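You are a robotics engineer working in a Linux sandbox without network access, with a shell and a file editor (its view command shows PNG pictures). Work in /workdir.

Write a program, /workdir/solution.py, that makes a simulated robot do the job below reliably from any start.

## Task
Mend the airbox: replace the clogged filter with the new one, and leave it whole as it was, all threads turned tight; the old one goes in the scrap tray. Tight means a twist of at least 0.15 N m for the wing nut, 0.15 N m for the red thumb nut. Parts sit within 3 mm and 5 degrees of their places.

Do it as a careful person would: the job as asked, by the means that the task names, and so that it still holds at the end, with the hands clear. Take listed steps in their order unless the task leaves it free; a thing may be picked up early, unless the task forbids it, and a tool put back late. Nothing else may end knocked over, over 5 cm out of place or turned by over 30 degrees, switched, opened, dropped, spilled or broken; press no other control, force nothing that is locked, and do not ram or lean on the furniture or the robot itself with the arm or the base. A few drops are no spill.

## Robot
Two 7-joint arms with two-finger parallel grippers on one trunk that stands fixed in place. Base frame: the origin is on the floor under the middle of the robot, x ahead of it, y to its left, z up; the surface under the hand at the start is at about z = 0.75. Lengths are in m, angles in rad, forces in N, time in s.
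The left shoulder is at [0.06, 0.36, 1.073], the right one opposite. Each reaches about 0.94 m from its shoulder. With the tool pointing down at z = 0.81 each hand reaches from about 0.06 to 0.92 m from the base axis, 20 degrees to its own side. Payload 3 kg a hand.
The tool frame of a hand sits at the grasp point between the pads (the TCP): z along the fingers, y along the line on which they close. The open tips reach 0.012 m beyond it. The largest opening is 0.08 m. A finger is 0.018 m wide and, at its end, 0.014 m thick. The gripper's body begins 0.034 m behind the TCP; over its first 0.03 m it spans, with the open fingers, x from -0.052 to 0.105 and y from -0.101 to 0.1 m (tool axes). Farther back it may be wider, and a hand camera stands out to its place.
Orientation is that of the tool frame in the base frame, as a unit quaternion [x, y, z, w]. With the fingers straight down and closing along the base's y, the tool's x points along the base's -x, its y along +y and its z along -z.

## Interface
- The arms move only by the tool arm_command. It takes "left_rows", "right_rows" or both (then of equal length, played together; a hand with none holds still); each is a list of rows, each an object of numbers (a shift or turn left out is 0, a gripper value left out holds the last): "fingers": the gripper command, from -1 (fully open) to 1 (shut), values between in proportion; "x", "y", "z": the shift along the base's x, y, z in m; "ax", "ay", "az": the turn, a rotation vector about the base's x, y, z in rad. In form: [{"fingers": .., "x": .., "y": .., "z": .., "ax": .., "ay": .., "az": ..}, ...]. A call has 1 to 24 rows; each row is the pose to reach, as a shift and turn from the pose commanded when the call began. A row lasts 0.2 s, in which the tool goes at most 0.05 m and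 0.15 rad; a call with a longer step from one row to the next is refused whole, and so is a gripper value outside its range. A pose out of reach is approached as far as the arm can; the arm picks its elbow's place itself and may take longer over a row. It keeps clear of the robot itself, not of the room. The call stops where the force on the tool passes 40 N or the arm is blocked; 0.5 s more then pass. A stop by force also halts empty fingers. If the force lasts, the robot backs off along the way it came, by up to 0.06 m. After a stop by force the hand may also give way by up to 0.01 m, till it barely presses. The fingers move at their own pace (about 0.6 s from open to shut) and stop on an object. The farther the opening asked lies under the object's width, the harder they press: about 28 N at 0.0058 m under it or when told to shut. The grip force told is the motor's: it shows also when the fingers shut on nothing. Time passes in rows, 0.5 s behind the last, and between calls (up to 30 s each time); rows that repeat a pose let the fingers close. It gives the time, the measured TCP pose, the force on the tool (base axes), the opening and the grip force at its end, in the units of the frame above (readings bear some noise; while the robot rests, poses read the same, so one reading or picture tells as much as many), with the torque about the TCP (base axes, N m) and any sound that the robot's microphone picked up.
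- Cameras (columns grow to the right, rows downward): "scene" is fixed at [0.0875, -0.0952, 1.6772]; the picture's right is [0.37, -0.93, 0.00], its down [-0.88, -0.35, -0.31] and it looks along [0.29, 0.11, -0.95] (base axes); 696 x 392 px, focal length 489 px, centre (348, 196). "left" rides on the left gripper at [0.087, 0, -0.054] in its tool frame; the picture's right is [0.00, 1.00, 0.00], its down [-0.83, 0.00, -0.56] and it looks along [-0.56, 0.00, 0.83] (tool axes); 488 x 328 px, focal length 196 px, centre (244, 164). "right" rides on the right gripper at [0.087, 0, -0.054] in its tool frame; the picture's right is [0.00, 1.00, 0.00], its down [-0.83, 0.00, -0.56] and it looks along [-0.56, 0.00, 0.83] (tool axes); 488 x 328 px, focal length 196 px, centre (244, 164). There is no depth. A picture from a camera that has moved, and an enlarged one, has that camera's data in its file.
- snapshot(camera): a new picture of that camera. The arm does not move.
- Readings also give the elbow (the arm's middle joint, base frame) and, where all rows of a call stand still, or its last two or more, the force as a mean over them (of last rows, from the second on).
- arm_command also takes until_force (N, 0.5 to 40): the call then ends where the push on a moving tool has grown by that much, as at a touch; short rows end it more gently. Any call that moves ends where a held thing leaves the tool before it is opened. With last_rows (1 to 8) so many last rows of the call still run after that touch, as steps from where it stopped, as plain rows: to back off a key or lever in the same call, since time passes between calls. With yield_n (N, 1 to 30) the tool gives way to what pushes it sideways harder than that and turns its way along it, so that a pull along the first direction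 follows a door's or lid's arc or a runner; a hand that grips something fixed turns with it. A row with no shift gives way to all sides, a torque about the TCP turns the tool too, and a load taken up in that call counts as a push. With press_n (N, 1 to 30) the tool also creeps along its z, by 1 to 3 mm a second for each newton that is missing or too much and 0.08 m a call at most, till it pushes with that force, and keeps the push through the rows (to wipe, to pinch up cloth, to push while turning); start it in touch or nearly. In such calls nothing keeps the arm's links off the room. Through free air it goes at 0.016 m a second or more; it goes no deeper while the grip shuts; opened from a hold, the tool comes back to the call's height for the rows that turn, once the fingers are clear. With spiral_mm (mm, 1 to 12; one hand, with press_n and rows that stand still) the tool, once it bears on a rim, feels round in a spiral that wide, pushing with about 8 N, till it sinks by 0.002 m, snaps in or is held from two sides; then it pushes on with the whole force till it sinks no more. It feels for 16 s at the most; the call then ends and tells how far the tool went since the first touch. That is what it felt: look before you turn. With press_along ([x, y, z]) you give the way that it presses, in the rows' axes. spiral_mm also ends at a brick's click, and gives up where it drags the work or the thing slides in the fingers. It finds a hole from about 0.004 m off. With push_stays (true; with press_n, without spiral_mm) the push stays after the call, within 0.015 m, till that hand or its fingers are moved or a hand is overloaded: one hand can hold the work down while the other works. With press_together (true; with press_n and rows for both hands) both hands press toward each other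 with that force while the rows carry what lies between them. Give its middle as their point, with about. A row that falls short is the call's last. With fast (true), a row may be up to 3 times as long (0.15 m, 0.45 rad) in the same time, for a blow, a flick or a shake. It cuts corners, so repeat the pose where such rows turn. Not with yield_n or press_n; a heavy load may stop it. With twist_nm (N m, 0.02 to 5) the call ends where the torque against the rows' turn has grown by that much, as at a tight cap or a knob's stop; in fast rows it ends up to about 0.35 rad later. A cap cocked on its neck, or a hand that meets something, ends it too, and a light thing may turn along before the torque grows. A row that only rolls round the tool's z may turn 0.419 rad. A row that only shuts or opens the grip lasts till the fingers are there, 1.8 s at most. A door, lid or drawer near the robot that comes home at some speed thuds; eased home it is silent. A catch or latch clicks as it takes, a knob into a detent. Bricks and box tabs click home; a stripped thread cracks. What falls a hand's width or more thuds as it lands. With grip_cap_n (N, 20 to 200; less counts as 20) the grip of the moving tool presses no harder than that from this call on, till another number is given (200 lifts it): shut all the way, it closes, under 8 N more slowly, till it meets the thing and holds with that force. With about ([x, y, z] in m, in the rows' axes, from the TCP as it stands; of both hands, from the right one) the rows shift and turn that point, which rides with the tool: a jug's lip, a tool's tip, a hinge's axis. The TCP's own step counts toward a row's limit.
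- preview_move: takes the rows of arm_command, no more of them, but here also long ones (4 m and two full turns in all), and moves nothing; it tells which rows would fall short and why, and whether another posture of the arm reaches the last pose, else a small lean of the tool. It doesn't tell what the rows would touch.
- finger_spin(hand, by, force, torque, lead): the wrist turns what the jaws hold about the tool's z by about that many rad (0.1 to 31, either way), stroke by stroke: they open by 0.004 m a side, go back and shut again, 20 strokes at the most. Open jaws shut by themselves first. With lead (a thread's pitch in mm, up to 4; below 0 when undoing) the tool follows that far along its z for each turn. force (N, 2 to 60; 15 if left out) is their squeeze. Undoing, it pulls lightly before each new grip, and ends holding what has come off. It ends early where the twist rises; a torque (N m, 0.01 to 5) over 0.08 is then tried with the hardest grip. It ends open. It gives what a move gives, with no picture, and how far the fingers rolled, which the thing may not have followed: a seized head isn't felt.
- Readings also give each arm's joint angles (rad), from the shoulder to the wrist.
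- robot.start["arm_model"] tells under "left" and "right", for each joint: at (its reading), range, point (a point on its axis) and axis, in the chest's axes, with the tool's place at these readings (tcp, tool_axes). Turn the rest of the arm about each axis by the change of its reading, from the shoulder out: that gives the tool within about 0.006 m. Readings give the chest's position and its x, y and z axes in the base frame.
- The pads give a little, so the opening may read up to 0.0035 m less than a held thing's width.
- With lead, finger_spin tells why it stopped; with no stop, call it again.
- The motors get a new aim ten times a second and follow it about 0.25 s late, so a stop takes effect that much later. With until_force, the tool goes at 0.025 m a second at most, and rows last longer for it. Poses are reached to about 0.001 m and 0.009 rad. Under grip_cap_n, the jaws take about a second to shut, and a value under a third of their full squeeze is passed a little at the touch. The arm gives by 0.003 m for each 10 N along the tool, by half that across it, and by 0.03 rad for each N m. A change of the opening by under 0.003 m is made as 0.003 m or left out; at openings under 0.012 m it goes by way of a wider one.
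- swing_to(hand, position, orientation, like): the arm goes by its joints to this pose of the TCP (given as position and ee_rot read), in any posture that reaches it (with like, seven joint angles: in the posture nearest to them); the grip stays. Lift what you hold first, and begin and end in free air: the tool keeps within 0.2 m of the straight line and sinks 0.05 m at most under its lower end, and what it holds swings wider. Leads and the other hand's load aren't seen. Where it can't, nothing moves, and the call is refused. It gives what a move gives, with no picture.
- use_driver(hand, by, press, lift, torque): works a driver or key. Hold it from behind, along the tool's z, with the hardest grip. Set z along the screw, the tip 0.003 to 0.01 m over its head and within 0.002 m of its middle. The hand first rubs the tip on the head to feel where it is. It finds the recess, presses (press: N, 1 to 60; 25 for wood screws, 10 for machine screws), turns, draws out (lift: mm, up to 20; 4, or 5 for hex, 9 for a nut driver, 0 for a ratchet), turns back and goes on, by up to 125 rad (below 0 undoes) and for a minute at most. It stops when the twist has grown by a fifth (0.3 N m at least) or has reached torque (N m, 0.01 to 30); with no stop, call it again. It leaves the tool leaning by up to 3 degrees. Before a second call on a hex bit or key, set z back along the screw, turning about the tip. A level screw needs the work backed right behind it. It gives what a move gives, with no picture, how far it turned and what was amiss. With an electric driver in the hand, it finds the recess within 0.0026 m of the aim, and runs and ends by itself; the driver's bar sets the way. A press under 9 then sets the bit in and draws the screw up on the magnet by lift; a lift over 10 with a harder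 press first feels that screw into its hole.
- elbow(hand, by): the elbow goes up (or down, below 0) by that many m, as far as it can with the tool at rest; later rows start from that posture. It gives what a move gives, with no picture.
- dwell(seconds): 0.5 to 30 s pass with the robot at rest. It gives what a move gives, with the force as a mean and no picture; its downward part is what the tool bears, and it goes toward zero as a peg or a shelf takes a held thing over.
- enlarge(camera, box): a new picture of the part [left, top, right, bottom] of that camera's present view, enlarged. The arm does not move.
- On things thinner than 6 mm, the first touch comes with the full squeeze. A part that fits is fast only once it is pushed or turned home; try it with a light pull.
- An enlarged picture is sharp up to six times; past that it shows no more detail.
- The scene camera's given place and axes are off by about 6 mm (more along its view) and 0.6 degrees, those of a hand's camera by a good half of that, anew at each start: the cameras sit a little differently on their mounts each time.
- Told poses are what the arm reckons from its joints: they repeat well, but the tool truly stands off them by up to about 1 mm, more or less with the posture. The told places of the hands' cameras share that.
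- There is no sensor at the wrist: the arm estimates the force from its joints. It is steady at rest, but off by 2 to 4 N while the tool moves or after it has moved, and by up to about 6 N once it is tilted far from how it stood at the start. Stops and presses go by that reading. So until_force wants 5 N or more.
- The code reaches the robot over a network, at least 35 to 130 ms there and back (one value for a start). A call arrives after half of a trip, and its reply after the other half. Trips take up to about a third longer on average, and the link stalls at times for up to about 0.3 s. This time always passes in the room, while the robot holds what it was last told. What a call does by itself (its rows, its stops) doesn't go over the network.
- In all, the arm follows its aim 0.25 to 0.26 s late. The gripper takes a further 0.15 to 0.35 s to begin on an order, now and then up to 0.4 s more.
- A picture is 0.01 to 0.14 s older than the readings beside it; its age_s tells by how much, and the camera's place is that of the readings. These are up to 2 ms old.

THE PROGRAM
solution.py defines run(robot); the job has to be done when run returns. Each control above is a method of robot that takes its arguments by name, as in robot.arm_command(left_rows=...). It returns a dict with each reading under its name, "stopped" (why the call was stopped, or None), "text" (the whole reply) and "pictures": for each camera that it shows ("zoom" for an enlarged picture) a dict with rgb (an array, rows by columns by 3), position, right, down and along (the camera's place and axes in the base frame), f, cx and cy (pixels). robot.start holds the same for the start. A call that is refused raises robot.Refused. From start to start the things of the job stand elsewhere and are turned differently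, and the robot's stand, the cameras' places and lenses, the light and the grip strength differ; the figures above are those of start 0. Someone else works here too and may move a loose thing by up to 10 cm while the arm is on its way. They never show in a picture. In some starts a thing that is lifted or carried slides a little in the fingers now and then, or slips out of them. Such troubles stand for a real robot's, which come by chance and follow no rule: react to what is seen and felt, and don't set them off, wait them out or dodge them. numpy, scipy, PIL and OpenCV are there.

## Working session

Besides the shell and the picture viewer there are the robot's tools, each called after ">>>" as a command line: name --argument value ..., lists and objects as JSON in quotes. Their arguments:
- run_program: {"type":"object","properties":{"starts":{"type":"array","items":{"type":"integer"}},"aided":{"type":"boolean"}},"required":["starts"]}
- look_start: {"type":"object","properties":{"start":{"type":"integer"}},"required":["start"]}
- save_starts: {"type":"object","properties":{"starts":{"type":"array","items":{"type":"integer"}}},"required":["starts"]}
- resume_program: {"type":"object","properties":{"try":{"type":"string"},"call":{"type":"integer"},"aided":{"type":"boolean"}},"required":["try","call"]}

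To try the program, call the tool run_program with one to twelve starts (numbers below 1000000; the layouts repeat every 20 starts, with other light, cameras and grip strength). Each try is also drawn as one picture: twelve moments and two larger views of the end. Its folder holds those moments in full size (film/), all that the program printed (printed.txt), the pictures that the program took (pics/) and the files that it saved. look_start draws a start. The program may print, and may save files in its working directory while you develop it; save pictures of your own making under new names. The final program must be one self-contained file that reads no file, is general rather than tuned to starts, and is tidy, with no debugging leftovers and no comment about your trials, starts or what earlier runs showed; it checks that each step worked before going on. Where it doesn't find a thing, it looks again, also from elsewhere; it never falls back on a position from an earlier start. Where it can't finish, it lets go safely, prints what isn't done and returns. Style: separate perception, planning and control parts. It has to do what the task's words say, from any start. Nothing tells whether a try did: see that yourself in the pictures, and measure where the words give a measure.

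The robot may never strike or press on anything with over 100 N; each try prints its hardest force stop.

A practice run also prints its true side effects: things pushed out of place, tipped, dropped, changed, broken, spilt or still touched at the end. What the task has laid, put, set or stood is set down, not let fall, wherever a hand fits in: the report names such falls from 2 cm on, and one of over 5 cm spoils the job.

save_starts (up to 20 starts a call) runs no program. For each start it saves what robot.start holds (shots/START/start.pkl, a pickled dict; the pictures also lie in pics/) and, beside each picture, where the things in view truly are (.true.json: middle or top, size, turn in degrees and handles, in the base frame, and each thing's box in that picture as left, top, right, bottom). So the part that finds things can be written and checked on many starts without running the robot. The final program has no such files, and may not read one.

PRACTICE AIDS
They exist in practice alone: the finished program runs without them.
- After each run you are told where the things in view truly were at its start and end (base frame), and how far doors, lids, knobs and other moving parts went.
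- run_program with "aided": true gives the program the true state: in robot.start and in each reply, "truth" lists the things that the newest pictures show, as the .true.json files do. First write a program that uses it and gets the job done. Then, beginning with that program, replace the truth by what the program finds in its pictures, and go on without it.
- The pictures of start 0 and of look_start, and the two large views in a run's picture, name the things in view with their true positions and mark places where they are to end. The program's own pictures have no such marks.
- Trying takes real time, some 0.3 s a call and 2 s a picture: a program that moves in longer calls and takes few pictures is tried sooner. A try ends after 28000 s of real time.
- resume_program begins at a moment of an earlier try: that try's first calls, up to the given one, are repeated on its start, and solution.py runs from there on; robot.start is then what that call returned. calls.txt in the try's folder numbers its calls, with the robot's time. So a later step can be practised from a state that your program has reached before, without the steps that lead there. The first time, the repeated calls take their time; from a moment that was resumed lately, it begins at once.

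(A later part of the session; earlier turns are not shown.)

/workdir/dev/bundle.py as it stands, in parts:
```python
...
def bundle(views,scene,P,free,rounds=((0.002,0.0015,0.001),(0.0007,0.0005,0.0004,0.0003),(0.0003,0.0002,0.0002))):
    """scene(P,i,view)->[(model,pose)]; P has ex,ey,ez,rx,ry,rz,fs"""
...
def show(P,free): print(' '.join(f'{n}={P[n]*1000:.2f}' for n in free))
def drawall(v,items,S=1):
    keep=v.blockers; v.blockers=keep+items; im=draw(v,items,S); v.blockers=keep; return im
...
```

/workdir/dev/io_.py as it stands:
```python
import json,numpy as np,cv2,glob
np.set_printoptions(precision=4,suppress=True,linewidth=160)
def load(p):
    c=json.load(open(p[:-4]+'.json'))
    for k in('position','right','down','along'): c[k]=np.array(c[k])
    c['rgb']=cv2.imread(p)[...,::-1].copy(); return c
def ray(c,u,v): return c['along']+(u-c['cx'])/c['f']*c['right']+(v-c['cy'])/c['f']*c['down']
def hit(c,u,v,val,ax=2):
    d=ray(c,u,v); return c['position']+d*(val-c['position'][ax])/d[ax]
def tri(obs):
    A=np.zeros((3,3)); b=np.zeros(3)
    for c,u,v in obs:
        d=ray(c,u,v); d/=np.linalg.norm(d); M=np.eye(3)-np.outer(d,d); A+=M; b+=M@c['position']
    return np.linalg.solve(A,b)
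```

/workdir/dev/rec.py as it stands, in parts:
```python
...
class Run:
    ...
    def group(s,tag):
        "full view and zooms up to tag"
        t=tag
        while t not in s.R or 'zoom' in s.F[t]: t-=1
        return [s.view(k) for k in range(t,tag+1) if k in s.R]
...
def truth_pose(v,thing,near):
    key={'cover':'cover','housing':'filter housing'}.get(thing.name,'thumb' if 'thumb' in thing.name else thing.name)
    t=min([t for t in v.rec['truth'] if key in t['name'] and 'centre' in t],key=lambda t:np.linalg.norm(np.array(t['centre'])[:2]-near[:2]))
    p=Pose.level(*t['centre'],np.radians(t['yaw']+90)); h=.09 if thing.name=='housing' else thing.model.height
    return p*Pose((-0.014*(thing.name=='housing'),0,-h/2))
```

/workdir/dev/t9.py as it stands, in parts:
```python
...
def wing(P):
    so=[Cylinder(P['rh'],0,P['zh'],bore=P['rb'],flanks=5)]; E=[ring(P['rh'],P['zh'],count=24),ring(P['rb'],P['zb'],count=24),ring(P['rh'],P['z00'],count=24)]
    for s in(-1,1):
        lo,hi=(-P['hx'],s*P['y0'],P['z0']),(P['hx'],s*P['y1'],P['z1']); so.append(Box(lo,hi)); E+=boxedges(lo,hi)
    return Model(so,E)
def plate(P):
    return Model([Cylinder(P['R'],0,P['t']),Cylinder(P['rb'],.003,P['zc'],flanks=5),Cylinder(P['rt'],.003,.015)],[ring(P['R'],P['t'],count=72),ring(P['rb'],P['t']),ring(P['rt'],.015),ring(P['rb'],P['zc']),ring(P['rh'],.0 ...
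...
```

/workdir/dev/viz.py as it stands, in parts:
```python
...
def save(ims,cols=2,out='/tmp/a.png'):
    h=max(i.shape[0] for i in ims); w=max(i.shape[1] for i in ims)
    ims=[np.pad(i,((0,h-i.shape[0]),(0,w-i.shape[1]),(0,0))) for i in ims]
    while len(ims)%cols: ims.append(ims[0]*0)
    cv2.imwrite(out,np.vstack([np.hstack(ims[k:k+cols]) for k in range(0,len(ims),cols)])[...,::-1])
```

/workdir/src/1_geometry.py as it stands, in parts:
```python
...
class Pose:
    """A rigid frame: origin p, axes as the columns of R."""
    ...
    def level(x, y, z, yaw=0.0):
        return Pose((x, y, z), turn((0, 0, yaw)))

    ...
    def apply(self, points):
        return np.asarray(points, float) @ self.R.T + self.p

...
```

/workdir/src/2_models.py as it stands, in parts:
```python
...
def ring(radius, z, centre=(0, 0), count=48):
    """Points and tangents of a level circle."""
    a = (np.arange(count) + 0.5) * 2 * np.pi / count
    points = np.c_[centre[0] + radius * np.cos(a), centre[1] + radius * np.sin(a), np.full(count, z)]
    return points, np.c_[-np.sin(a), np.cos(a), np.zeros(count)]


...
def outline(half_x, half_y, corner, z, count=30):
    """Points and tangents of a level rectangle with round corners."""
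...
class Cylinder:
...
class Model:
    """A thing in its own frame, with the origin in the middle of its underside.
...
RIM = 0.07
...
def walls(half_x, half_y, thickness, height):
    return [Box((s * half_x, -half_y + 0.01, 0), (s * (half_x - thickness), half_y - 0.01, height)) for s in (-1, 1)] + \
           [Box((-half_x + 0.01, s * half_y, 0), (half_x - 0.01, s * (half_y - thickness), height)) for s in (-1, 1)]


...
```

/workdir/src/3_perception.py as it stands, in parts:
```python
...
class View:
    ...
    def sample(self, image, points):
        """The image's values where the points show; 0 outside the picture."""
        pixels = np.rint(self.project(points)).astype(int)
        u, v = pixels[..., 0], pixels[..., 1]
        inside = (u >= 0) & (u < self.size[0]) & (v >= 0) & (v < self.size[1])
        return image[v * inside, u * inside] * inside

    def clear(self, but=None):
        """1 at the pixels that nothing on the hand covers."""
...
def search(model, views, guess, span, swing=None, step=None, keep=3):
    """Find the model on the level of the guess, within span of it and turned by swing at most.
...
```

```bash
cd /workdir; cat dev/rec.py dev/bundle.py dev/t9.py dev/mont.py dev/percept.py
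```

```text
from bundle import *; import pickle,re
W=World(); THINGS={t.name:t for t in W.parts+[W.housing,W.tray,W.leaflet]}
class Run:
    def __init__(s,d):
        s.d=d if d.startswith('runs') else glob.glob('runs/'+d)[0]; s.R={r['tag']:r for r in pickle.load(open(s.d+'/views.pkl','rb'))}; s.log=open(s.d+'/log.txt').read().splitlines()
        fs=sorted([f for f in glob.glob(s.d+'/pics/*.png') if '/000_' not in f],key=lambda f:int(f.split('/')[-1].split('_')[0])); s.F={}; k=0
        for t,r in sorted(s.R.items()):
            p=(Pose(*r['riders'][0][1:])*MOUNT).p
            while np.linalg.norm(np.array(json.load(open(fs[k][:-4]+'.json'))['position'])-p)>0.003: k+=1
            s.F[t]=fs[k]; k+=1
    def view(s,tag):
        r=s.R[tag]; f=s.F[tag]
        un=lambda L:[(fingers_model(r['opening']) if n=='fingers' else THINGS[n].model,Pose(p,R)) for n,p,R in L]
        v=View(load(f),Pose(*r['err']),un(r['riders']),un(r['others'])); v.tool=v.riders[0][1]; v.rec=r; v.zoom='zoom' in f; v.tag=tag; return v
    def group(s,tag):
        "full view and zooms up to tag"
        t=tag
        while t not in s.R or 'zoom' in s.F[t]: t-=1
        return [s.view(k) for k in range(t,tag+1) if k in s.R]
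    def notes(s,what,name):
        return [int(l.split()[1][1:]) for l in s.log if l.startswith(what+' ') and name in l]
def truth_pose(v,thing,near):
    key={'cover':'cover','housing':'filter housing'}.get(thing.name,'thumb' if 'thumb' in thing.name else thing.name)
    t=min([t for t in v.rec['truth'] if key in t['name'] and 'centre' in t],key=lambda t:np.linalg.norm(np.array(t['centre'])[:2]-near[:2]))
    p=Pose.level(*t['centre'],np.radians(t['yaw']+90)); h=.09 if thing.name=='housing' else thing.model.height
    return p*Pose((-0.014*(thing.name=='housing'),0,-h/2))
import sys,glob; sys.path.insert(0,'/workdir/dev')
from io_ import *; from percept import *; from viz import *
MOUNT=Pose((0.0866,0,-0.0536),np.array([[0,1,0],[-0.8259,0,-0.5638],[-0.5638,0,0.8259]]).T)
def mk(p,err=None,w=0.08):
    v=View(load(p),err); v.tool=v.told*MOUNT.inverse(); v.blockers=[(fingers_model(w),v.tool)]; v.riders=list(v.blockers); return v
def bundle(views,scene,P,free,rounds=((0.002,0.0015,0.001),(0.0007,0.0005,0.0004,0.0003),(0.0003,0.0002,0.0002))):
    """scene(P,i,view)->[(model,pose)]; P has ex,ey,ez,rx,ry,rz,fs"""
    f0=[v.f for v in views]
    def setcam(P):
        e=Pose((P['ex'],P['ey'],P['ez']),turn((P['rx'],P['ry'],P['rz'])))
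        for v,f in zip(views,f0): v.pose=v.told*e; v.f=f*(1+P.get('fs',0))
    def alle(m,p,v): return joined([m.edges]+[f for s in m.solids for f in s.flanks(p.local(v.pose.p))])
    for rs in rounds:
        setcam(P); masks=[]
        for i,v in enumerate(views):
            items=scene(P,i,v); mm=[]
            for m,p in items:
                pts,_=alle(m,p,v); w=p.apply(pts); k=v.shows(w)&~m.hides(p,w,v.pose.p,-0.0003)
                for o,q in items+v.blockers:
                    if o is not m: k&=~o.hides(q,w,v.pose.p,0.0004 if (o,q) in v.blockers else -0.0002)
                mm.append(k)
            masks.append(mm)
        def place(x):
            Q=dict(P); 
            for n,d in zip(free,x): Q[n]+=d
            setcam(Q); out=[]
            for i,v in enumerate(views):
                for (m,p),k in zip(scene(Q,i,v),masks[i]):
                    pts,t=alle(m,p,v)
                    if len(k)==len(pts) and k.sum()>3: out.append((v,p.apply(pts[k]),t[k]@p.R.T))
            return out
        x=solve_edges(place,len(free),rs)
        for n,d in zip(free,x): P[n]+=d
    setcam(P); return P
def show(P,free): print(' '.join(f'{n}={P[n]*1000:.2f}' for n in free))
def drawall(v,items,S=1):
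    keep=v.blockers; v.blockers=keep+items; im=draw(v,items,S); v.blockers=keep; return im
CAM=['ex','ey','ez','rx','ry','rz']
from rec import *
def boxedges(lo,hi,n=8):
    E=[]
    for ax in range(3):
        o=[k for k in range(3) if k!=ax]
        for a,b in product((0,1),(0,1)):
            p=np.zeros(3); q=np.zeros(3); p[ax]=lo[ax]; q[ax]=hi[ax]
            for k,s in zip(o,(a,b)): p[k]=q[k]=(lo,hi)[s][k]
            E.append(line(p,q,n if ax else 2))
    return E
def thumb(P):
    return Model([Cylinder(.0122,.005,.0165),Cylinder(P['r1'],.005,.018),Cylinder(P['r2'],.005,.017),Cylinder(P['rn'],0,.006,flanks=3)],[ring(P['r1'],.018),ring(P['r2'],P['z2']),ring(P['rn'],0)])
def wing(P):
    so=[Cylinder(P['rh'],0,P['zh'],bore=P['rb'],flanks=5)]; E=[ring(P['rh'],P['zh'],count=24),ring(P['rb'],P['zb'],count=24),ring(P['rh'],P['z00'],count=24)]
    for s in(-1,1):
        lo,hi=(-P['hx'],s*P['y0'],P['z0']),(P['hx'],s*P['y1'],P['z1']); so.append(Box(lo,hi)); E+=boxedges(lo,hi)
    return Model(so,E)
def plate(P):
    return Model([Cylinder(P['R'],0,P['t']),Cylinder(P['rb'],.003,P['zc'],flanks=5),Cylinder(P['rt'],.003,.015)],[ring(P['R'],P['t'],count=72),ring(P['rb'],P['t']),ring(P['rt'],.015),ring(P['rb'],P['zc']),ring(P['rh'],.015,count=16)])
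def filt(P):
    return Model([Cylinder(P['R'],0,.058,bore=P['rb'])],[ring(P['R'],.058),ring(P['rb'],.058),ring(P['R'],P['zc']),ring(P['R0'],0)])
def fit(builder,D,names,runs=('013_start2','013_start7'),yawfree=False,what=('sight','hold'),skip=()):
    V=[];P=dict(D,ex=0,ey=0,ez=0,rx=0,ry=0,rz=0);free=[k for k in D if k not in skip]
    for d in runs:
        r=Run(d)
        for l in r.log:
            if l.split(' ')[0] in what and any(n in l for n in names):
                v=r.group(int(l.split()[1][1:]))[-1]; th=[t for n,t in THINGS.items() if n in l][0]
                at=np.array(eval(re.search(r'at(\[.*?\])',l).group(1))); tp=truth_pose(v,th,at)
                held=l.startswith('hold')
                if len(V)>=14 or (held and np.linalg.norm(tp.p-at)>0.004 and len(V)>9): continue
                z=v.tool.p[2]-th.grip_z if held else at[2]
                i=len(V); v.told=v.pose; v.blockers=v.blockers[:1]; V.append(v); v.held=held
                xy=v.at_height(v.project(at+(0,0,th.model.height*.7)),z+th.model.height*.7)[:2]
                P.update({f'x{i}_':xy[0],f'y{i}_':xy[1],f'z{i}_':z,f'a{i}_':tp.yaw}); free+=[f'x{i}_',f'y{i}_']+[f'a{i}_']*yawfree
    sc=lambda P,i,v:[(builder(P),Pose.level(*[P[f'{k}{i}_'] for k in 'xyza']))]
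    P=bundle(V,sc,P,[f for f in free if f.endswith('_')],((.001,.0007),))
    P=bundle(V,sc,P,free,((.0007,.0005,.0004),(.0003,.0002,.0002))); show(P,[k for k in D])
    return [drawall(v,sc(P,i,v)) for i,v in enumerate(V)]
if __name__=='__main__':
    a=fit(thumb,dict(r1=.0106,r2=.0115,z2=.017,rn=.0075),['thumb'])
    b=fit(wing,dict(rh=.006,zh=.0075,rb=.0035,zb=.0075,z00=0,hx=.0016,y0=.0055,y1=.0168,z0=.0045,z1=.016),['wing'],yawfree=True)
    c=fit(plate,dict(R=.04,t=.003,rb=.013,rt=.0122,zc=.0142,rh=.0037),['plate'])
    d=fit(filt,dict(R=.041,rb=.0245,zc=.054,R0=.041),['filter'])
    save(a[:2]+a[4:5]+b[:2]+b[5:6]+c[:3]+d[:3],3)
import sys
from PIL import Image, ImageDraw
def mont(paths,out,cols=2,scale=1.0):
    ims=[Image.open(p).convert('RGB') for p in paths]
    ims=[im.resize((int(im.width*scale),int(im.height*scale)),Image.LANCZOS) for im in ims]
    w=max(i.width for i in ims); h=max(i.height for i in ims)
    rows=(len(ims)+cols-1)//cols
    W=Image.new('RGB',(w*cols,h*rows))
    d=ImageDraw.Draw(W)
    for j,(im,p) in enumerate(zip(ims,paths)):
        W.paste(im,((j%cols)*w,(j//cols)*h)); d.text(((j%cols)*w+3,(j//cols)*h+2),p.split('/')[-1][:-4],fill=(0,255,0))
    W.save(out)
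if __name__=='__main__':
    mont(sys.argv[4:],sys.argv[1],int(sys.argv[2]),float(sys.argv[3]))
import glob as _g
for _f in sorted(_g.glob('/workdir/src/[1234]_*.py')): exec(compile(open(_f).read(),_f,'exec'))
```

```bash
cd /workdir && grep -v '^  c' runs/013_start2/log.txt | cut -c1-230 | head -90; nproc; free -g
```

```text
sight c33 right thumb nut at[0.4645, -0.1834, 0.824] yaw6.8 err[ 0.5  -0.42  0.  ] tyaw7.0 tilt0 0.6725
hold c55 right thumb nut at[0.6377, -0.3125, 0.7951] yaw30.4 err[-0.27  0.49  0.05] tyaw163.0 tilt0 0.7957 p[ 0.52  0.39 14.24] r[0.   0.35 0.  ]
down c57 right thumb nut -0.0002
sight c63 left thumb nut at[0.4457, -0.0251, 0.824] yaw6.8 err[-0.3  -1.08  0.  ] tyaw7.0 tilt0 0.5832
hold c86 left thumb nut at[0.3848, -0.5172, 0.7965] yaw60.3 err[-0.1  -0.09  0.53] tyaw192.0 tilt1 0.8359 p[ 0.94  0.17 12.67] r[0.   0.42 0.  ]
down c88 left thumb nut 0.0002
sight c95 cover at[0.4559, -0.1043, 0.82] yaw7.3 err[-0.09  0.72  0.  ] tyaw7.0 tilt0 0.7227
hold c104 cover at[0.3622, -0.3599, 0.7955] yaw0.6 err[0.27 0.05 0.52] tyaw0.0 tilt0 0.7512 p[-0.28  0.55 19.58] r[-0.01  0.3  -0.75]
down c106 cover 0.0003
sight c113 wing nut at[0.456, -0.1044, 0.827] yaw-1.1 err[ 0.03 -0.39  0.  ] tyaw7.0 tilt0 0.7148
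hold c138 wing nut at[0.593, 0.153, 0.7924] yaw-29.7 err[ 2.29 -1.1  -1.64] tyaw160.0 tilt0 0.7723 p[-2.97  0.45 14.92] r[ 0.    1.93 -0.  ]
down c140 wing nut -0.0020
sight c146 end plate at[0.4573, -0.1046, 0.812] yaw7.3 err[0.34 0.41 0.5 ] tyaw8.0 tilt0 0.7688
hold c155 end plate at[0.5539, -0.2773, 0.7944] yaw120.2 err[-0.09 -0.3  -0.15] tyaw122.0 tilt0 0.7025 p[ 0.08 -0.09 17.25] r[ 0.   -0.44  0.  ]
down c157 end plate 0.0002
sight c165 clogged filter at[0.4576, -0.1039, 0.754] yaw7.3 err[0.64 1.12 0.  ] tyaw8.0 tilt0 0.7032
sight c173 scrap tray at[0.4262, 0.1466, 0.75] yaw26.4 err[3.16 0.63 0.  ] tyaw26.0 tilt0 0.7252
hold c177 clogged filter at[0.4247, 0.1473, 0.7977] yaw0.0 err[-0.23  0.22  0.66] tyaw1.0 tilt0 0.8479 p[ 0.85  0.39 59.94] r[-0.    0.24 -0.  ]
down c179 clogged filter 0.0002
sight c186 new filter at[0.5071, -0.4235, 0.75] yaw-0.0 err[0.08 0.48 0.  ] tyaw-10.0 tilt0 0.8941
   MOVED 194 new filter [0.507, -0.424, 0.779] -100.0 [0.455, -0.104, 0.894] -92.0
sight c196 housing at[0.4541, -0.1025, 0.75] yaw8.1 err[-3.08  1.47  0.  ] tyaw8.0 tilt0 0.6379
hold c197 new filter at[0.4542, -0.1036, 0.8654] yaw7.5 err[-0.56  0.52  0.44] tyaw-2.0 tilt0 0.8835 p[ 1.02  0.51 58.06] r[-0.    0.26 -0.  ]
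over c200 [-0.34 -0.31  3.24]
fit c203 new filter 0.0005 [0.36 0.09]
   MOVED 210 new filter [0.455, -0.104, 0.894] -92.0 [0.456, -0.103, 0.783] -92.0
sight c211 end plate at[0.554, -0.2766, 0.75] yaw120.0 err[-0.01 -0.57  0.5 ] tyaw122.0 tilt0 0.7204
sight c221 housing at[0.4554, -0.1036, 0.75] yaw8.5 err[-0.76 -0.54  0.  ] tyaw8.0 tilt0 0.6887
hold c222 end plate at[0.453, -0.1023, 0.8651] yaw8.3 err[-0.01 -0.32 -0.39] tyaw10.0 tilt0 0.7627 p[ 0.65  0.09 16.89] r[-0.    0.22  0.  ]
over c225 [ 0.24 -0.3   3.81]
fit c228 end plate -0.0003 [0.54 0.  ]
sight c234 wing nut at[0.5884, 0.1564, 0.75] yaw-19.8 err[1.36 0.36 0.  ] tyaw160.0 tilt0 0.7938
sight c244 housing at[0.456, -0.1004, 0.75] yaw8.2 err[-0.14  2.6   0.  ] tyaw8.0 tilt0 0.5976
hold c245 wing nut at[0.4552, -0.1024, 0.8639] yaw74.0 err[ 1.13  1.48 -1.09] tyaw254.0 tilt0 0.8050 p[-0.97 -0.28 14.49] r[ 0.   -0.56 -0.  ]
over c248 [0.02 0.36 3.01]
fit c251 wing nut -0.0014 [-1.38  1.06]
turned c255 wing nut 5.3809 T([0.453, -0.098, 0.84], -144.0, 0) H([0.467, -0.097], -83.0)
turned c257 wing nut 8.5225 T([0.455, -0.1, 0.84], 36.0, 0) H([0.469, -0.098], -84.0)
turned c259 wing nut 11.6641 T([0.453, -0.099, 0.839], -144.0, 0) H([0.467, -0.098], -84.0)
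turned c261 wing nut 14.8057 T([0.454, -0.1, 0.839], 36.0, 0) H([0.468, -0.098], -85.0)
turned c263 wing nut 17.9473 T([0.453, -0.099, 0.838], -145.0, 0) H([0.467, -0.098], -86.0)
turned c265 wing nut 21.0889 T([0.454, -0.099, 0.838], 35.0, 0) H([0.468, -0.099], -87.0)
turned c267 wing nut 24.2305 T([0.454, -0.099, 0.837], -145.0, 0) H([0.468, -0.099], -89.0)
turned c269 wing nut 27.3721 T([0.454, -0.099, 0.837], 35.0, 0) H([0.468, -0.099], -89.0)
turned c271 wing nut 30.5136 T([0.454, -0.099, 0.836], -145.0, 0) H([0.468, -0.099], -90.0)
turned c273 wing nut 33.6552 T([0.455, -0.1, 0.836], 35.0, 0) H([0.469, -0.1], -92.0)
turned c277 wing nut 36.7968 T([0.455, -0.1, 0.835], -145.0, 0) H([0.469, -0.1], -92.0)
turned c280 wing nut 38.2253 T([0.454, -0.1, 0.835], 134.0, 0) H([0.468, -0.1], -90.0)
last c282 wing nut 0.1576 T([0.455, -0.1, 0.835], 126.0, 0) H([0.469, -0.1], -90.0)
last c284 wing nut 0.0126 T([0.455, -0.1, 0.835], 125.0, 0) H([0.469, -0.1], -90.0)
sight c291 cover at[0.3619, -0.3605, 0.75] yaw0.7 err[-0.06  0.52  0.  ] tyaw0.0 tilt0 0.7786
sight c301 housing at[0.4545, -0.0998, 0.75] yaw0.4 err[-0.54  0.33  0.  ] tyaw0.0 tilt0 0.6154
hold c302 cover at[0.4558, -0.0998, 0.8896] yaw8.5 err[-0.18  0.2   0.59] tyaw8.0 tilt0 0.7627 p[ 1.06  0.15 20.11] r[ 0.27  0.34 -0.09]
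over c305 [0.18 0.22 3.69]
fit c308 cover 0.0006 [0.18 0.12]
sight c315 right thumb nut at[0.6383, -0.3125, 0.75] yaw30.0 err[0.31 0.47 0.  ] tyaw162.0 tilt0 0.7773
sight c324 cover at[0.4554, -0.1025, 0.82] yaw0.3 err[ 0.36 -2.51  0.  ] tyaw0.0 tilt0 0.5553
hold c325 right thumb nut at[0.4525, -0.184, 0.8688] yaw74.5 err[-1.62 -5.3   2.83] tyaw206.0 tilt0 0.7391 p[ 4.58  0.43 10.27] r[ 0.   -1.97 -0.  ]
stud c326 [-1.24 -0.27  0.  ] 0.7370
over c329 [-0.45 -0.05  2.99]
fit c330 right thumb nut 0.0084 [ 0.15 -0.55]
sight c335 cover at[0.4553, -0.1029, 0.82] yaw0.3 err[ 0.27 -2.89  0.  ] tyaw0.0 tilt0 0.5949
hold c336 right thumb nut at[0.4534, -0.1884, 0.8693] yaw74.8 err[-1.67 -6.45  3.26] tyaw207.0 tilt0 0.7436 p[6.62 0.21 9.86] r[ 0.   -0.76  0.  ]
stud c337 [-1.22 -0.33  0.  ] 0.6830
over c340 [ 0.13 -0.01  3.24]
fit c341 right thumb nut 0.0093 [-0.17  0.29]
sight c346 cover at[0.4554, -0.0992, 0.82] yaw0.3 err[0.39 0.85 0.  ] tyaw0.0 tilt0 0.6501
hold c347 right thumb nut at[0.4546, -0.1878, 0.8685] yaw74.2 err[-1.51 -4.92  3.52] tyaw206.0 tilt1 0.7499 p[ 5.49  0.07 10.1 ] r[ 0.   -1.06 -0.  ]
stud c348 [-1.1  -3.97  0.  ] 0.6796
over c351 [0.28 0.06 2.9 ]
fit c352 right thumb nut 0.0090 [-0.02 -0.44]
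sight c357 cover at[0.4551, -0.1028, 0.82] yaw0.3 err[ 0.06 -2.81  0.  ] tyaw0.0 tilt0 0.6304
hold c358 right thumb nut at[0.4538, -0.185, 0.8689] yaw74.7 err[-2.3  -6.02  2.94] tyaw207.0 tilt1 0.7496 p[ 6.1   0.49 10.07] r[ 0.   -0.42  0.  ]
stud c359 [-1.29 -0.43  0.  ] 0.7463
over c362 [-0.03  0.19  3.63]
fit c363 right thumb nut 0.0091 [ 0.67 -0.51]
sight c368 cover at[0.4554, -0.099, 0.82] yaw0.3 err[0.44 0.99 0.  ] tyaw0.0 tilt0 0.6539
hold c369 right thumb nut at[0.453, -0.1875, 0.8681] yaw74.3 err[-2.03 -5.57  3.14] tyaw206.0 tilt1 0.7376 p[ 5.38  0.05 10.05] r[ 0.  -0.7  0. ]
stud c370 [-1.17 -4.18  0.  ] 0.6673
over c373 [ 0.52 -0.18  2.85]
fit c374 right thumb nut 0.0090 [0.52 0.02]
2
               total        used        free      shared  buff/cache   available
Mem:               3           0           3           0           0           3
Swap:              0           0           0
```

```bash
cd /workdir && cat dev/viz.py dev/io_.py && cat > dev/t10.py <<'E'
from rec import *
r=Run('013_start2')
ims=[]
for t in (325,245,324,244,196):
    g=r.group(t)
    ims+= [v.rgb for v in g[-2:]]
save(ims[:9],3)
E
cd dev/.. && python3 dev/t10.py
```

```text
import cv2,numpy as np
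def draw(view,items,S=2,crop=None):
    im=cv2.resize(view.rgb,None,fx=S,fy=S,interpolation=cv2.INTER_CUBIC)
    for model,pose in items:
        pts,_=model.seen_edges(pose,view)
        for u,v in view.project(pose.apply(pts)):
            cv2.circle(im,(int(((u+.5)*S-.5)*16),int(((v+.5)*S-.5)*16)),14,(0,255,0),-1,cv2.LINE_AA,4)
    if crop is not None:
        im=im[crop[1]*S:crop[3]*S,crop[0]*S:crop[2]*S]
    return im
def save(ims,cols=2,out='/tmp/a.png'):
    h=max(i.shape[0] for i in ims); w=max(i.shape[1] for i in ims)
    ims=[np.pad(i,((0,h-i.shape[0]),(0,w-i.shape[1]),(0,0))) for i in ims]
    while len(ims)%cols: ims.append(ims[0]*0)
    cv2.imwrite(out,np.vstack([np.hstack(ims[k:k+cols]) for k in range(0,len(ims),cols)])[...,::-1])
import json,numpy as np,cv2,glob
np.set_printoptions(precision=4,suppress=True,linewidth=160)
def load(p):
    c=json.load(open(p[:-4]+'.json'))
    for k in('position','right','down','along'): c[k]=np.array(c[k])
    c['rgb']=cv2.imread(p)[...,::-1].copy(); return c
def ray(c,u,v): return c['along']+(u-c['cx'])/c['f']*c['right']+(v-c['cy'])/c['f']*c['down']
def hit(c,u,v,val,ax=2):
    d=ray(c,u,v); return c['position']+d*(val-c['position'][ax])/d[ax]
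def tri(obs):
    A=np.zeros((3,3)); b=np.zeros(3)
    for c,u,v in obs:
        d=ray(c,u,v); d/=np.linalg.norm(d); M=np.eye(3)-np.outer(d,d); A+=M; b+=M@c['position']
    return np.linalg.solve(A,b)
```

View /tmp/a.png

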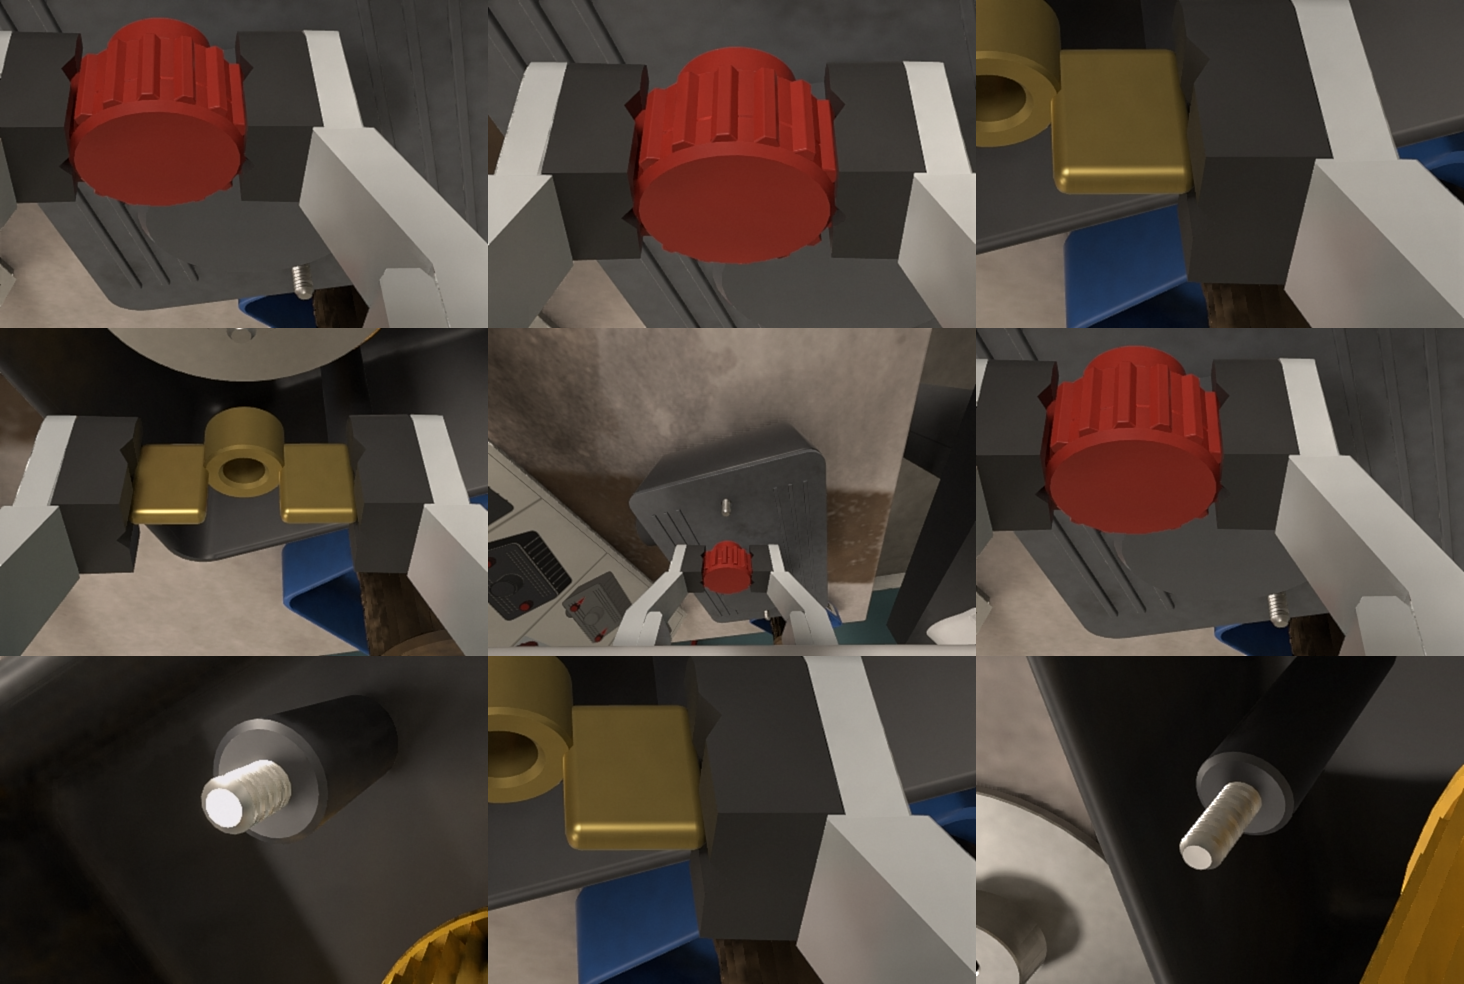

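```bash
cd /workdir && cat > dev/t11.py <<'E'
from t9 import *
import glob
D=dict(rh=.00645,zh=.0078,rb=.0033,zb=.0075,z00=0.0005,hx=.00126,y0=.00556,y1=.0165,z0=.0037,z1=.0155)
pl=plate(dict(R=.0402,t=.0026,rb=.01308,rt=.01263,zc=.01456,rh=.004))
V=[];P=dict(D,ex=0,ey=0,ez=0,rx=0,ry=0,rz=0);free=list(D)
for d in ('013_start0','013_start2','013_start4','013_start7'):
    r=Run(d); l=[l for l in r.log if l.startswith('sight') and 'wing nut' in l][0]
    g=r.group(int(l.split()[1][1:])); at=np.array(eval(re.search(r'at(\[.*?\])',l).group(1)))
    tp=truth_pose(g[-1],THINGS['wing nut'],at); k=len(V)//2
    for v in g[-2:]: v.told=v.pose; v.blockers=v.blockers[:1]; v.k=k; V.append(v)
    P.update({f'x{k}_':at[0],f'y{k}_':at[1],f'a{k}_':tp.yaw}); free+=[f'x{k}_',f'y{k}_',f'a{k}_']
sc0=lambda P,i,v:[(pl,Pose.level(P[f'x{v.k}_'],P[f'y{v.k}_'],.812))]
sc=lambda P,i,v:[(wing(P),Pose.level(P[f'x{v.k}_'],P[f'y{v.k}_'],.827,P[f'a{v.k}_']))]+sc0(P,i,v)
P=bundle(V,sc0,P,[f for f in free if f[0] in 'xy' and f.endswith('_')],((.001,.0007,.0004,.0003),))
P=bundle(V,sc,P,list(D)+[f for f in free if f[0]=='a'],((.001,.0007,.0005,.0004),(.0003,.0002,.0002))); show(P,list(D))
for k in range(4): print([round(P[f'{c}{k}_'],4) for c in 'xy'],np.degrees(P[f'a{k}_']))
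save([drawall(v,sc(P,i,v),1) for i,v in enumerate(V) if i%2],2)
E
python3 dev/t11.py; grep -h "sight.*wing nut" runs/013*/log.txt | cut -c1-140
```

```text
rh=6.54 zh=7.52 rb=3.20 zb=6.94 z00=0.31 hx=0.75 y0=5.58 y1=16.87 z0=2.86 z1=16.04
[np.float64(0.3662), np.float64(-0.0655)] -12.328011868323621
[np.float64(0.4562), np.float64(-0.104)] 7.253047194426179
[np.float64(0.5176), np.float64(0.0038)] -11.308942410896346
[np.float64(0.4318), np.float64(-0.0138)] 19.886323284748293
sight c114 wing nut at[0.3664, -0.0656, 0.827] yaw-12.7 err[0.44 0.42 0.  ] tyaw-12.0 tilt0 0.7551
sight c113 wing nut at[0.456, -0.1044, 0.827] yaw-1.1 err[ 0.03 -0.39  0.  ] tyaw7.0 tilt0 0.7148
sight c234 wing nut at[0.5884, 0.1564, 0.75] yaw-19.8 err[1.36 0.36 0.  ] tyaw160.0 tilt0 0.7938
sight c113 wing nut at[0.5171, 0.0039, 0.827] yaw-10.9 err[0.07 0.86 0.  ] tyaw-11.0 tilt0 0.8070
sight c115 wing nut at[0.4319, -0.0137, 0.827] yaw23.7 err[-0.11  0.25  0.  ] tyaw20.0 tilt0 0.7639
sight c237 wing nut at[0.3368, 0.2153, 0.75] yaw-14.9 err[0.8  0.32 0.  ] tyaw160.0 tilt0 0.8091
```

View /tmp/a.png

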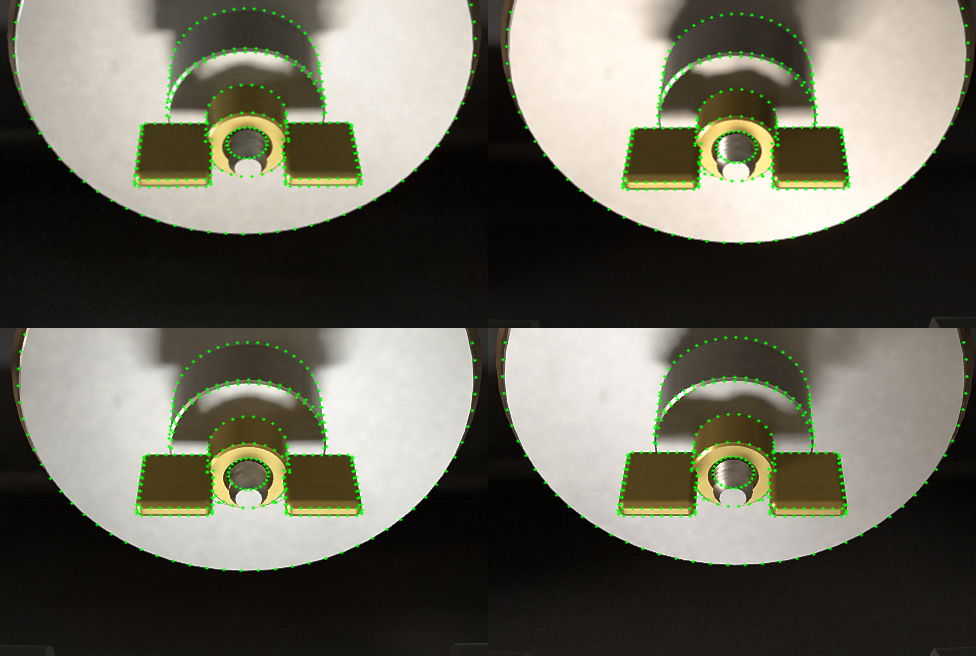

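```bash
cd /workdir && cat > dev/t12.py <<'E'
from t9 import *
def housing(P):
    so=walls(.07,.105,.004,RIM); E=[outline(P['hx'],P['hy'],P['c'],P['zo']),outline(P['ix'],P['iy'],P['ic'],P['zi'])]
    for y in(-P['sy'],P['sy']):
        so+=[Cylinder(P['sr'],RIM,.089,(0,y),flanks=8),Cylinder(P['pr'],.004,P['pz'],(0,y),flanks=0)]
        E+=[ring(P['tr'],.09,(0,y),16),ring(P['pr'],P['pz'],(0,y),24),ring(P['pt'],RIM,(0,y),24)]
    return Model(so,E)
D=dict(hx=.07,hy=.105,c=.013,zo=.07,ix=.066,iy=.101,ic=.009,zi=.07,sy=.08,sr=.003,pr=.007,pz=.069,tr=.002,pt=.0062)
V=[];P=dict(D,ex=0,ey=0,ez=0,rx=0,ry=0,rz=0);free=[];k=0
for d in ('013_start2','013_start7'):
    r=Run(d)
    for l in [l for l in r.log if l.startswith('sight') and 'housing' in l][:4]:
        g=r.group(int(l.split()[1][1:])); at=np.array(eval(re.search(r'at(\[.*?\])',l).group(1)))
        tp=truth_pose(g[-1],THINGS['housing'],at)
        for v in g: v.told=v.pose; v.k=k; v.blockers=[b for b in v.blockers if b[0] is not THINGS['housing'].model]; V.append(v)
        P.update({f'x{k}_':tp.p[0],f'y{k}_':tp.p[1],f'a{k}_':tp.yaw,f't{k}':tp}); free+=[f'x{k}_',f'y{k}_',f'a{k}_'];k+=1
sc=lambda P,i,v:[(housing(P),Pose.level(P[f'x{v.k}_'],P[f'y{v.k}_'],.75,P[f'a{v.k}_']))]
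P=bundle(V,sc,P,free,((.001,.0007,.0004,.0003),))
P=bundle(V,sc,P,[d for d in D if d not in('zo','zi')]+free,((.001,.0007,.0005,.0004),(.0003,.0002,.0002))); show(P,list(D))
for j in range(k): print(np.round((np.array([P[f'{c}{j}_'] for c in 'xy'])-P[f't{j}'].p[:2])*1000,1),np.degrees(P[f'a{j}_']-P[f't{j}'].yaw))
save([drawall(v,sc(P,i,v),2) for i,v in enumerate(V) if i in(0,3,6,9)],2)
E
python3 dev/t12.py
```

```text
hx=69.63 hy=104.10 c=12.89 zo=70.00 ix=65.23 iy=100.96 ic=7.85 zi=70.00 sy=79.21 sr=3.00 pr=7.45 pz=68.58 tr=1.45 pt=6.46
[-1.  0.] 0.23033085346415683
[-1.1  0.1] 0.302867419411064
[-0.1 -0.8] 0.01303573550451005
[-1.4  1.1] 0.45815561947955863
[-1.  -0.3] 0.49655576361938447
[-1.3 -0.9] 0.4557703106745882
[-0.2 -0.6] 0.1148652732628671
[-1.2 -0.6] 0.4337643484433811
```

View /tmp/a.png

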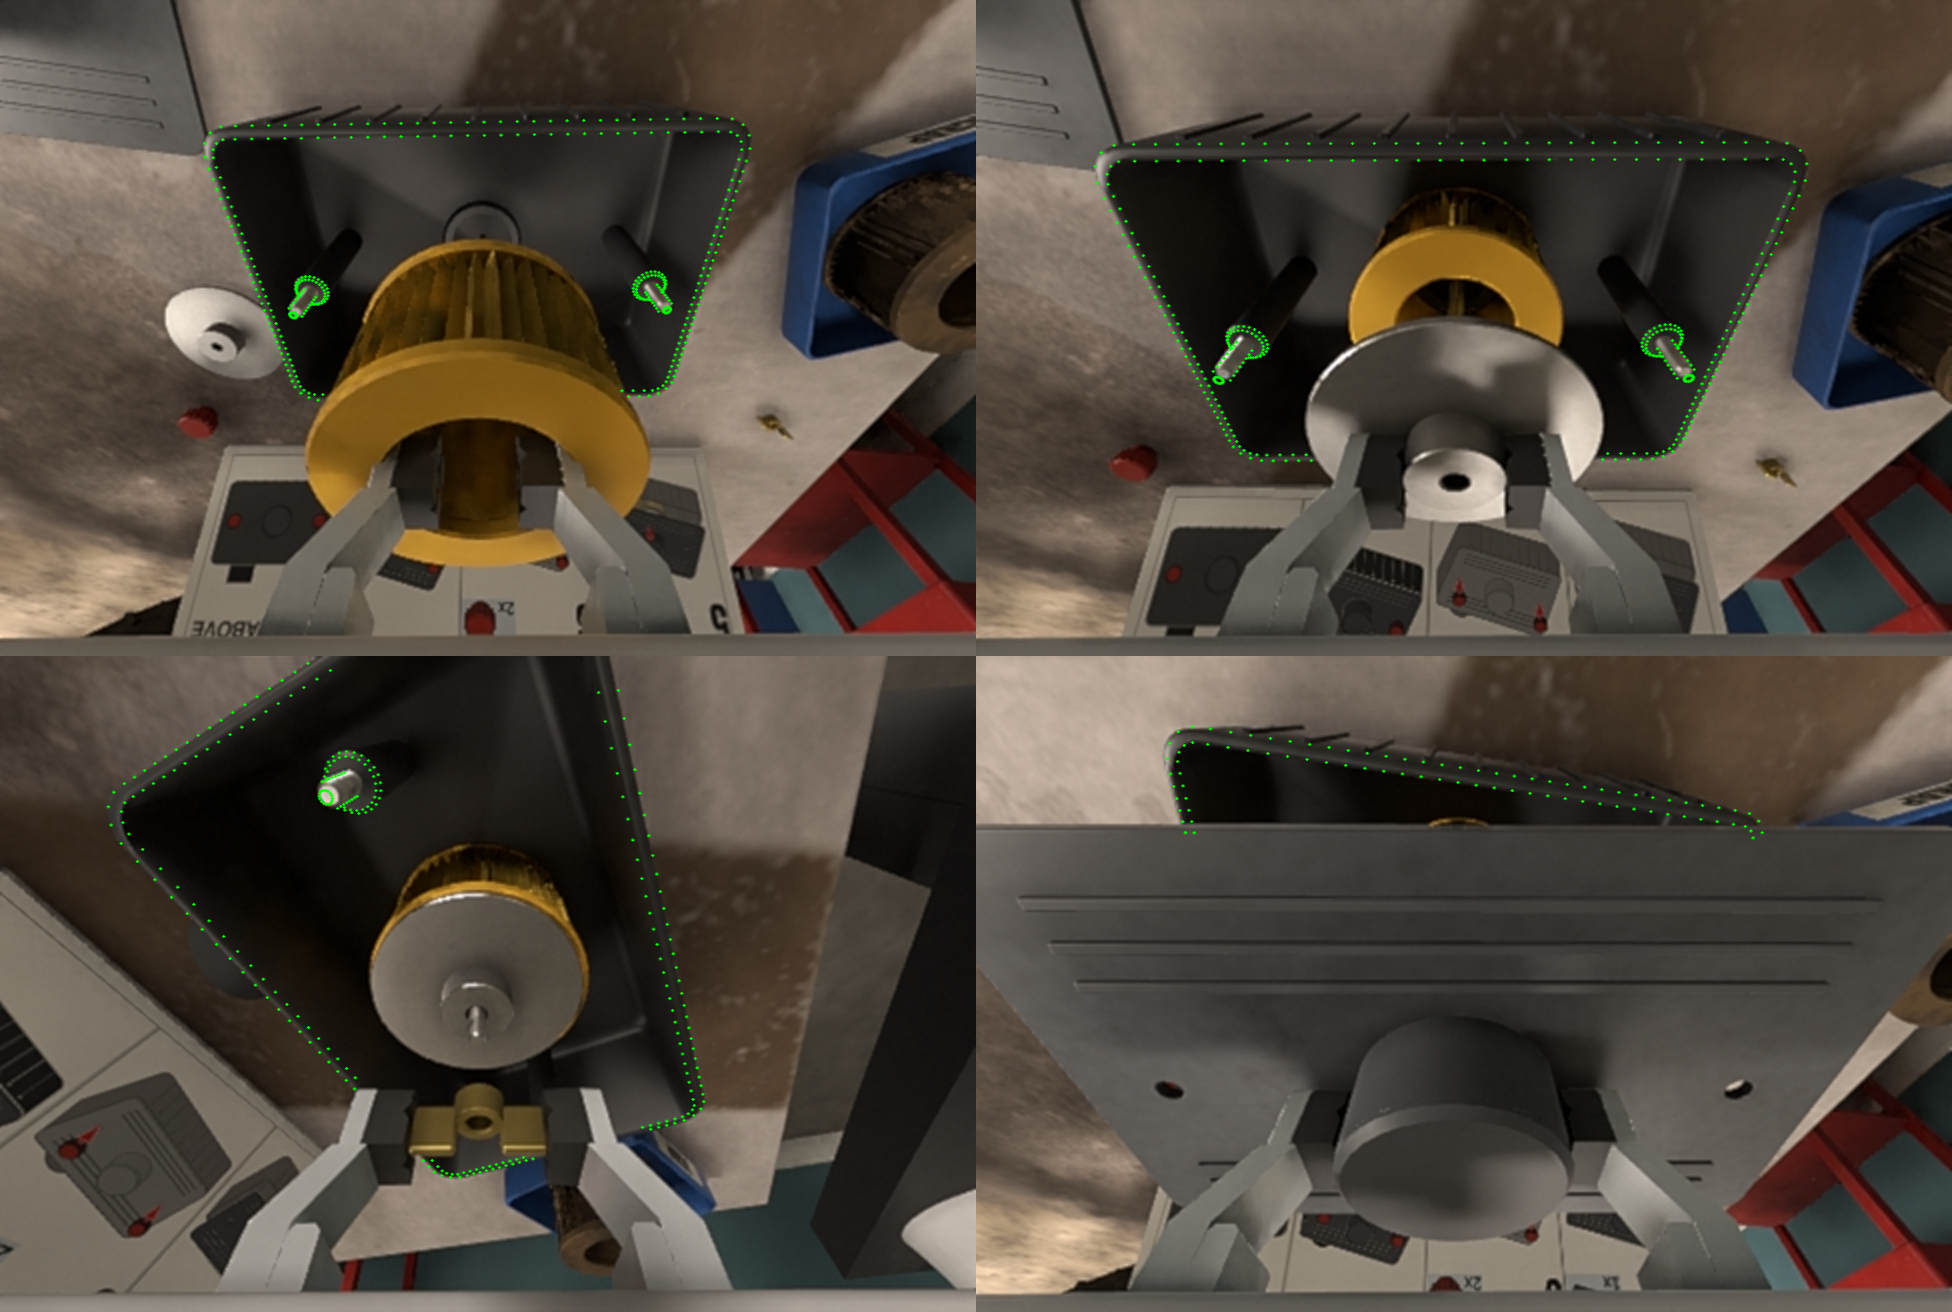

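```bash
cd /workdir && cat > dev/t13.py <<'E'
from t9 import *
def stud(P):
    so=[Cylinder(P['sr'],RIM,P['sz'],flanks=8),Cylinder(P['pr'],.004,P['pz'])]
    return Model(so,[ring(P['tr'],P['tz'],count=24),ring(P['pr'],P['pz'],count=32),ring(P['pt'],RIM,count=32),ring(P['sr'],P['sz'],count=24)])
D=dict(sr=.003,sz=.089,pr=.0075,pz=.069,tr=.002,tz=.09,pt=.0065)
V=[];P=dict(D,ex=0,ey=0,ez=0,rx=0,ry=0,rz=0);free=[];k=0
for d in ('013_start2','013_start7'):
    r=Run(d)
    for l in [l for l in r.log if l.startswith('sight') and 'housing' in l][:3]:
        g=r.group(int(l.split()[1][1:])); at=np.array(eval(re.search(r'at(\[.*?\])',l).group(1)))
        tp=truth_pose(g[-1],THINGS['housing'],at)
        for v,y in zip(g[1:],(-.08,.08)):
            p=tp.apply((0,y,0))
            if 'fingers' and v.sample(v.clear(),p+(0,0,.08))<1: continue
            v.told=v.pose; v.k=k; v.blockers=v.riders; V.append(v)
            P.update({f'x{k}_':p[0],f'y{k}_':p[1],f't{k}':p}); free+=[f'x{k}_',f'y{k}_'];k+=1
sc=lambda P,i,v:[(stud(P),Pose.level(P[f'x{v.k}_'],P[f'y{v.k}_'],.75))]
P=bundle(V,sc,P,free,((.0015,.001,.0007,.0004,.0003),))
P=bundle(V,sc,P,[d for d in D]+free,((.001,.0007,.0005,.0004),(.0003,.0002,.0002))); show(P,list(D))
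for j in range(k): print(np.round((np.array([P[f'{c}{j}_'] for c in 'xy'])-P[f't{j}'][:2])*1000,1))
save([drawall(v,sc(P,i,v),1) for i,v in enumerate(V)][:9],3)
E
python3 dev/t13.py
```

```text
sr=2.99 sz=89.02 pr=7.43 pz=68.98 tr=2.01 tz=87.75 pt=6.42
[-1.1  1.2]
[-1.4 -1. ]
[-1.5  1.5]
[-1.7 -1. ]
[-0.4 -0.1]
[-0.9  0.8]
[-1.3 -1.3]
[-1.3  0.2]
[-1.8 -2.2]
[-0.5  0.1]
```

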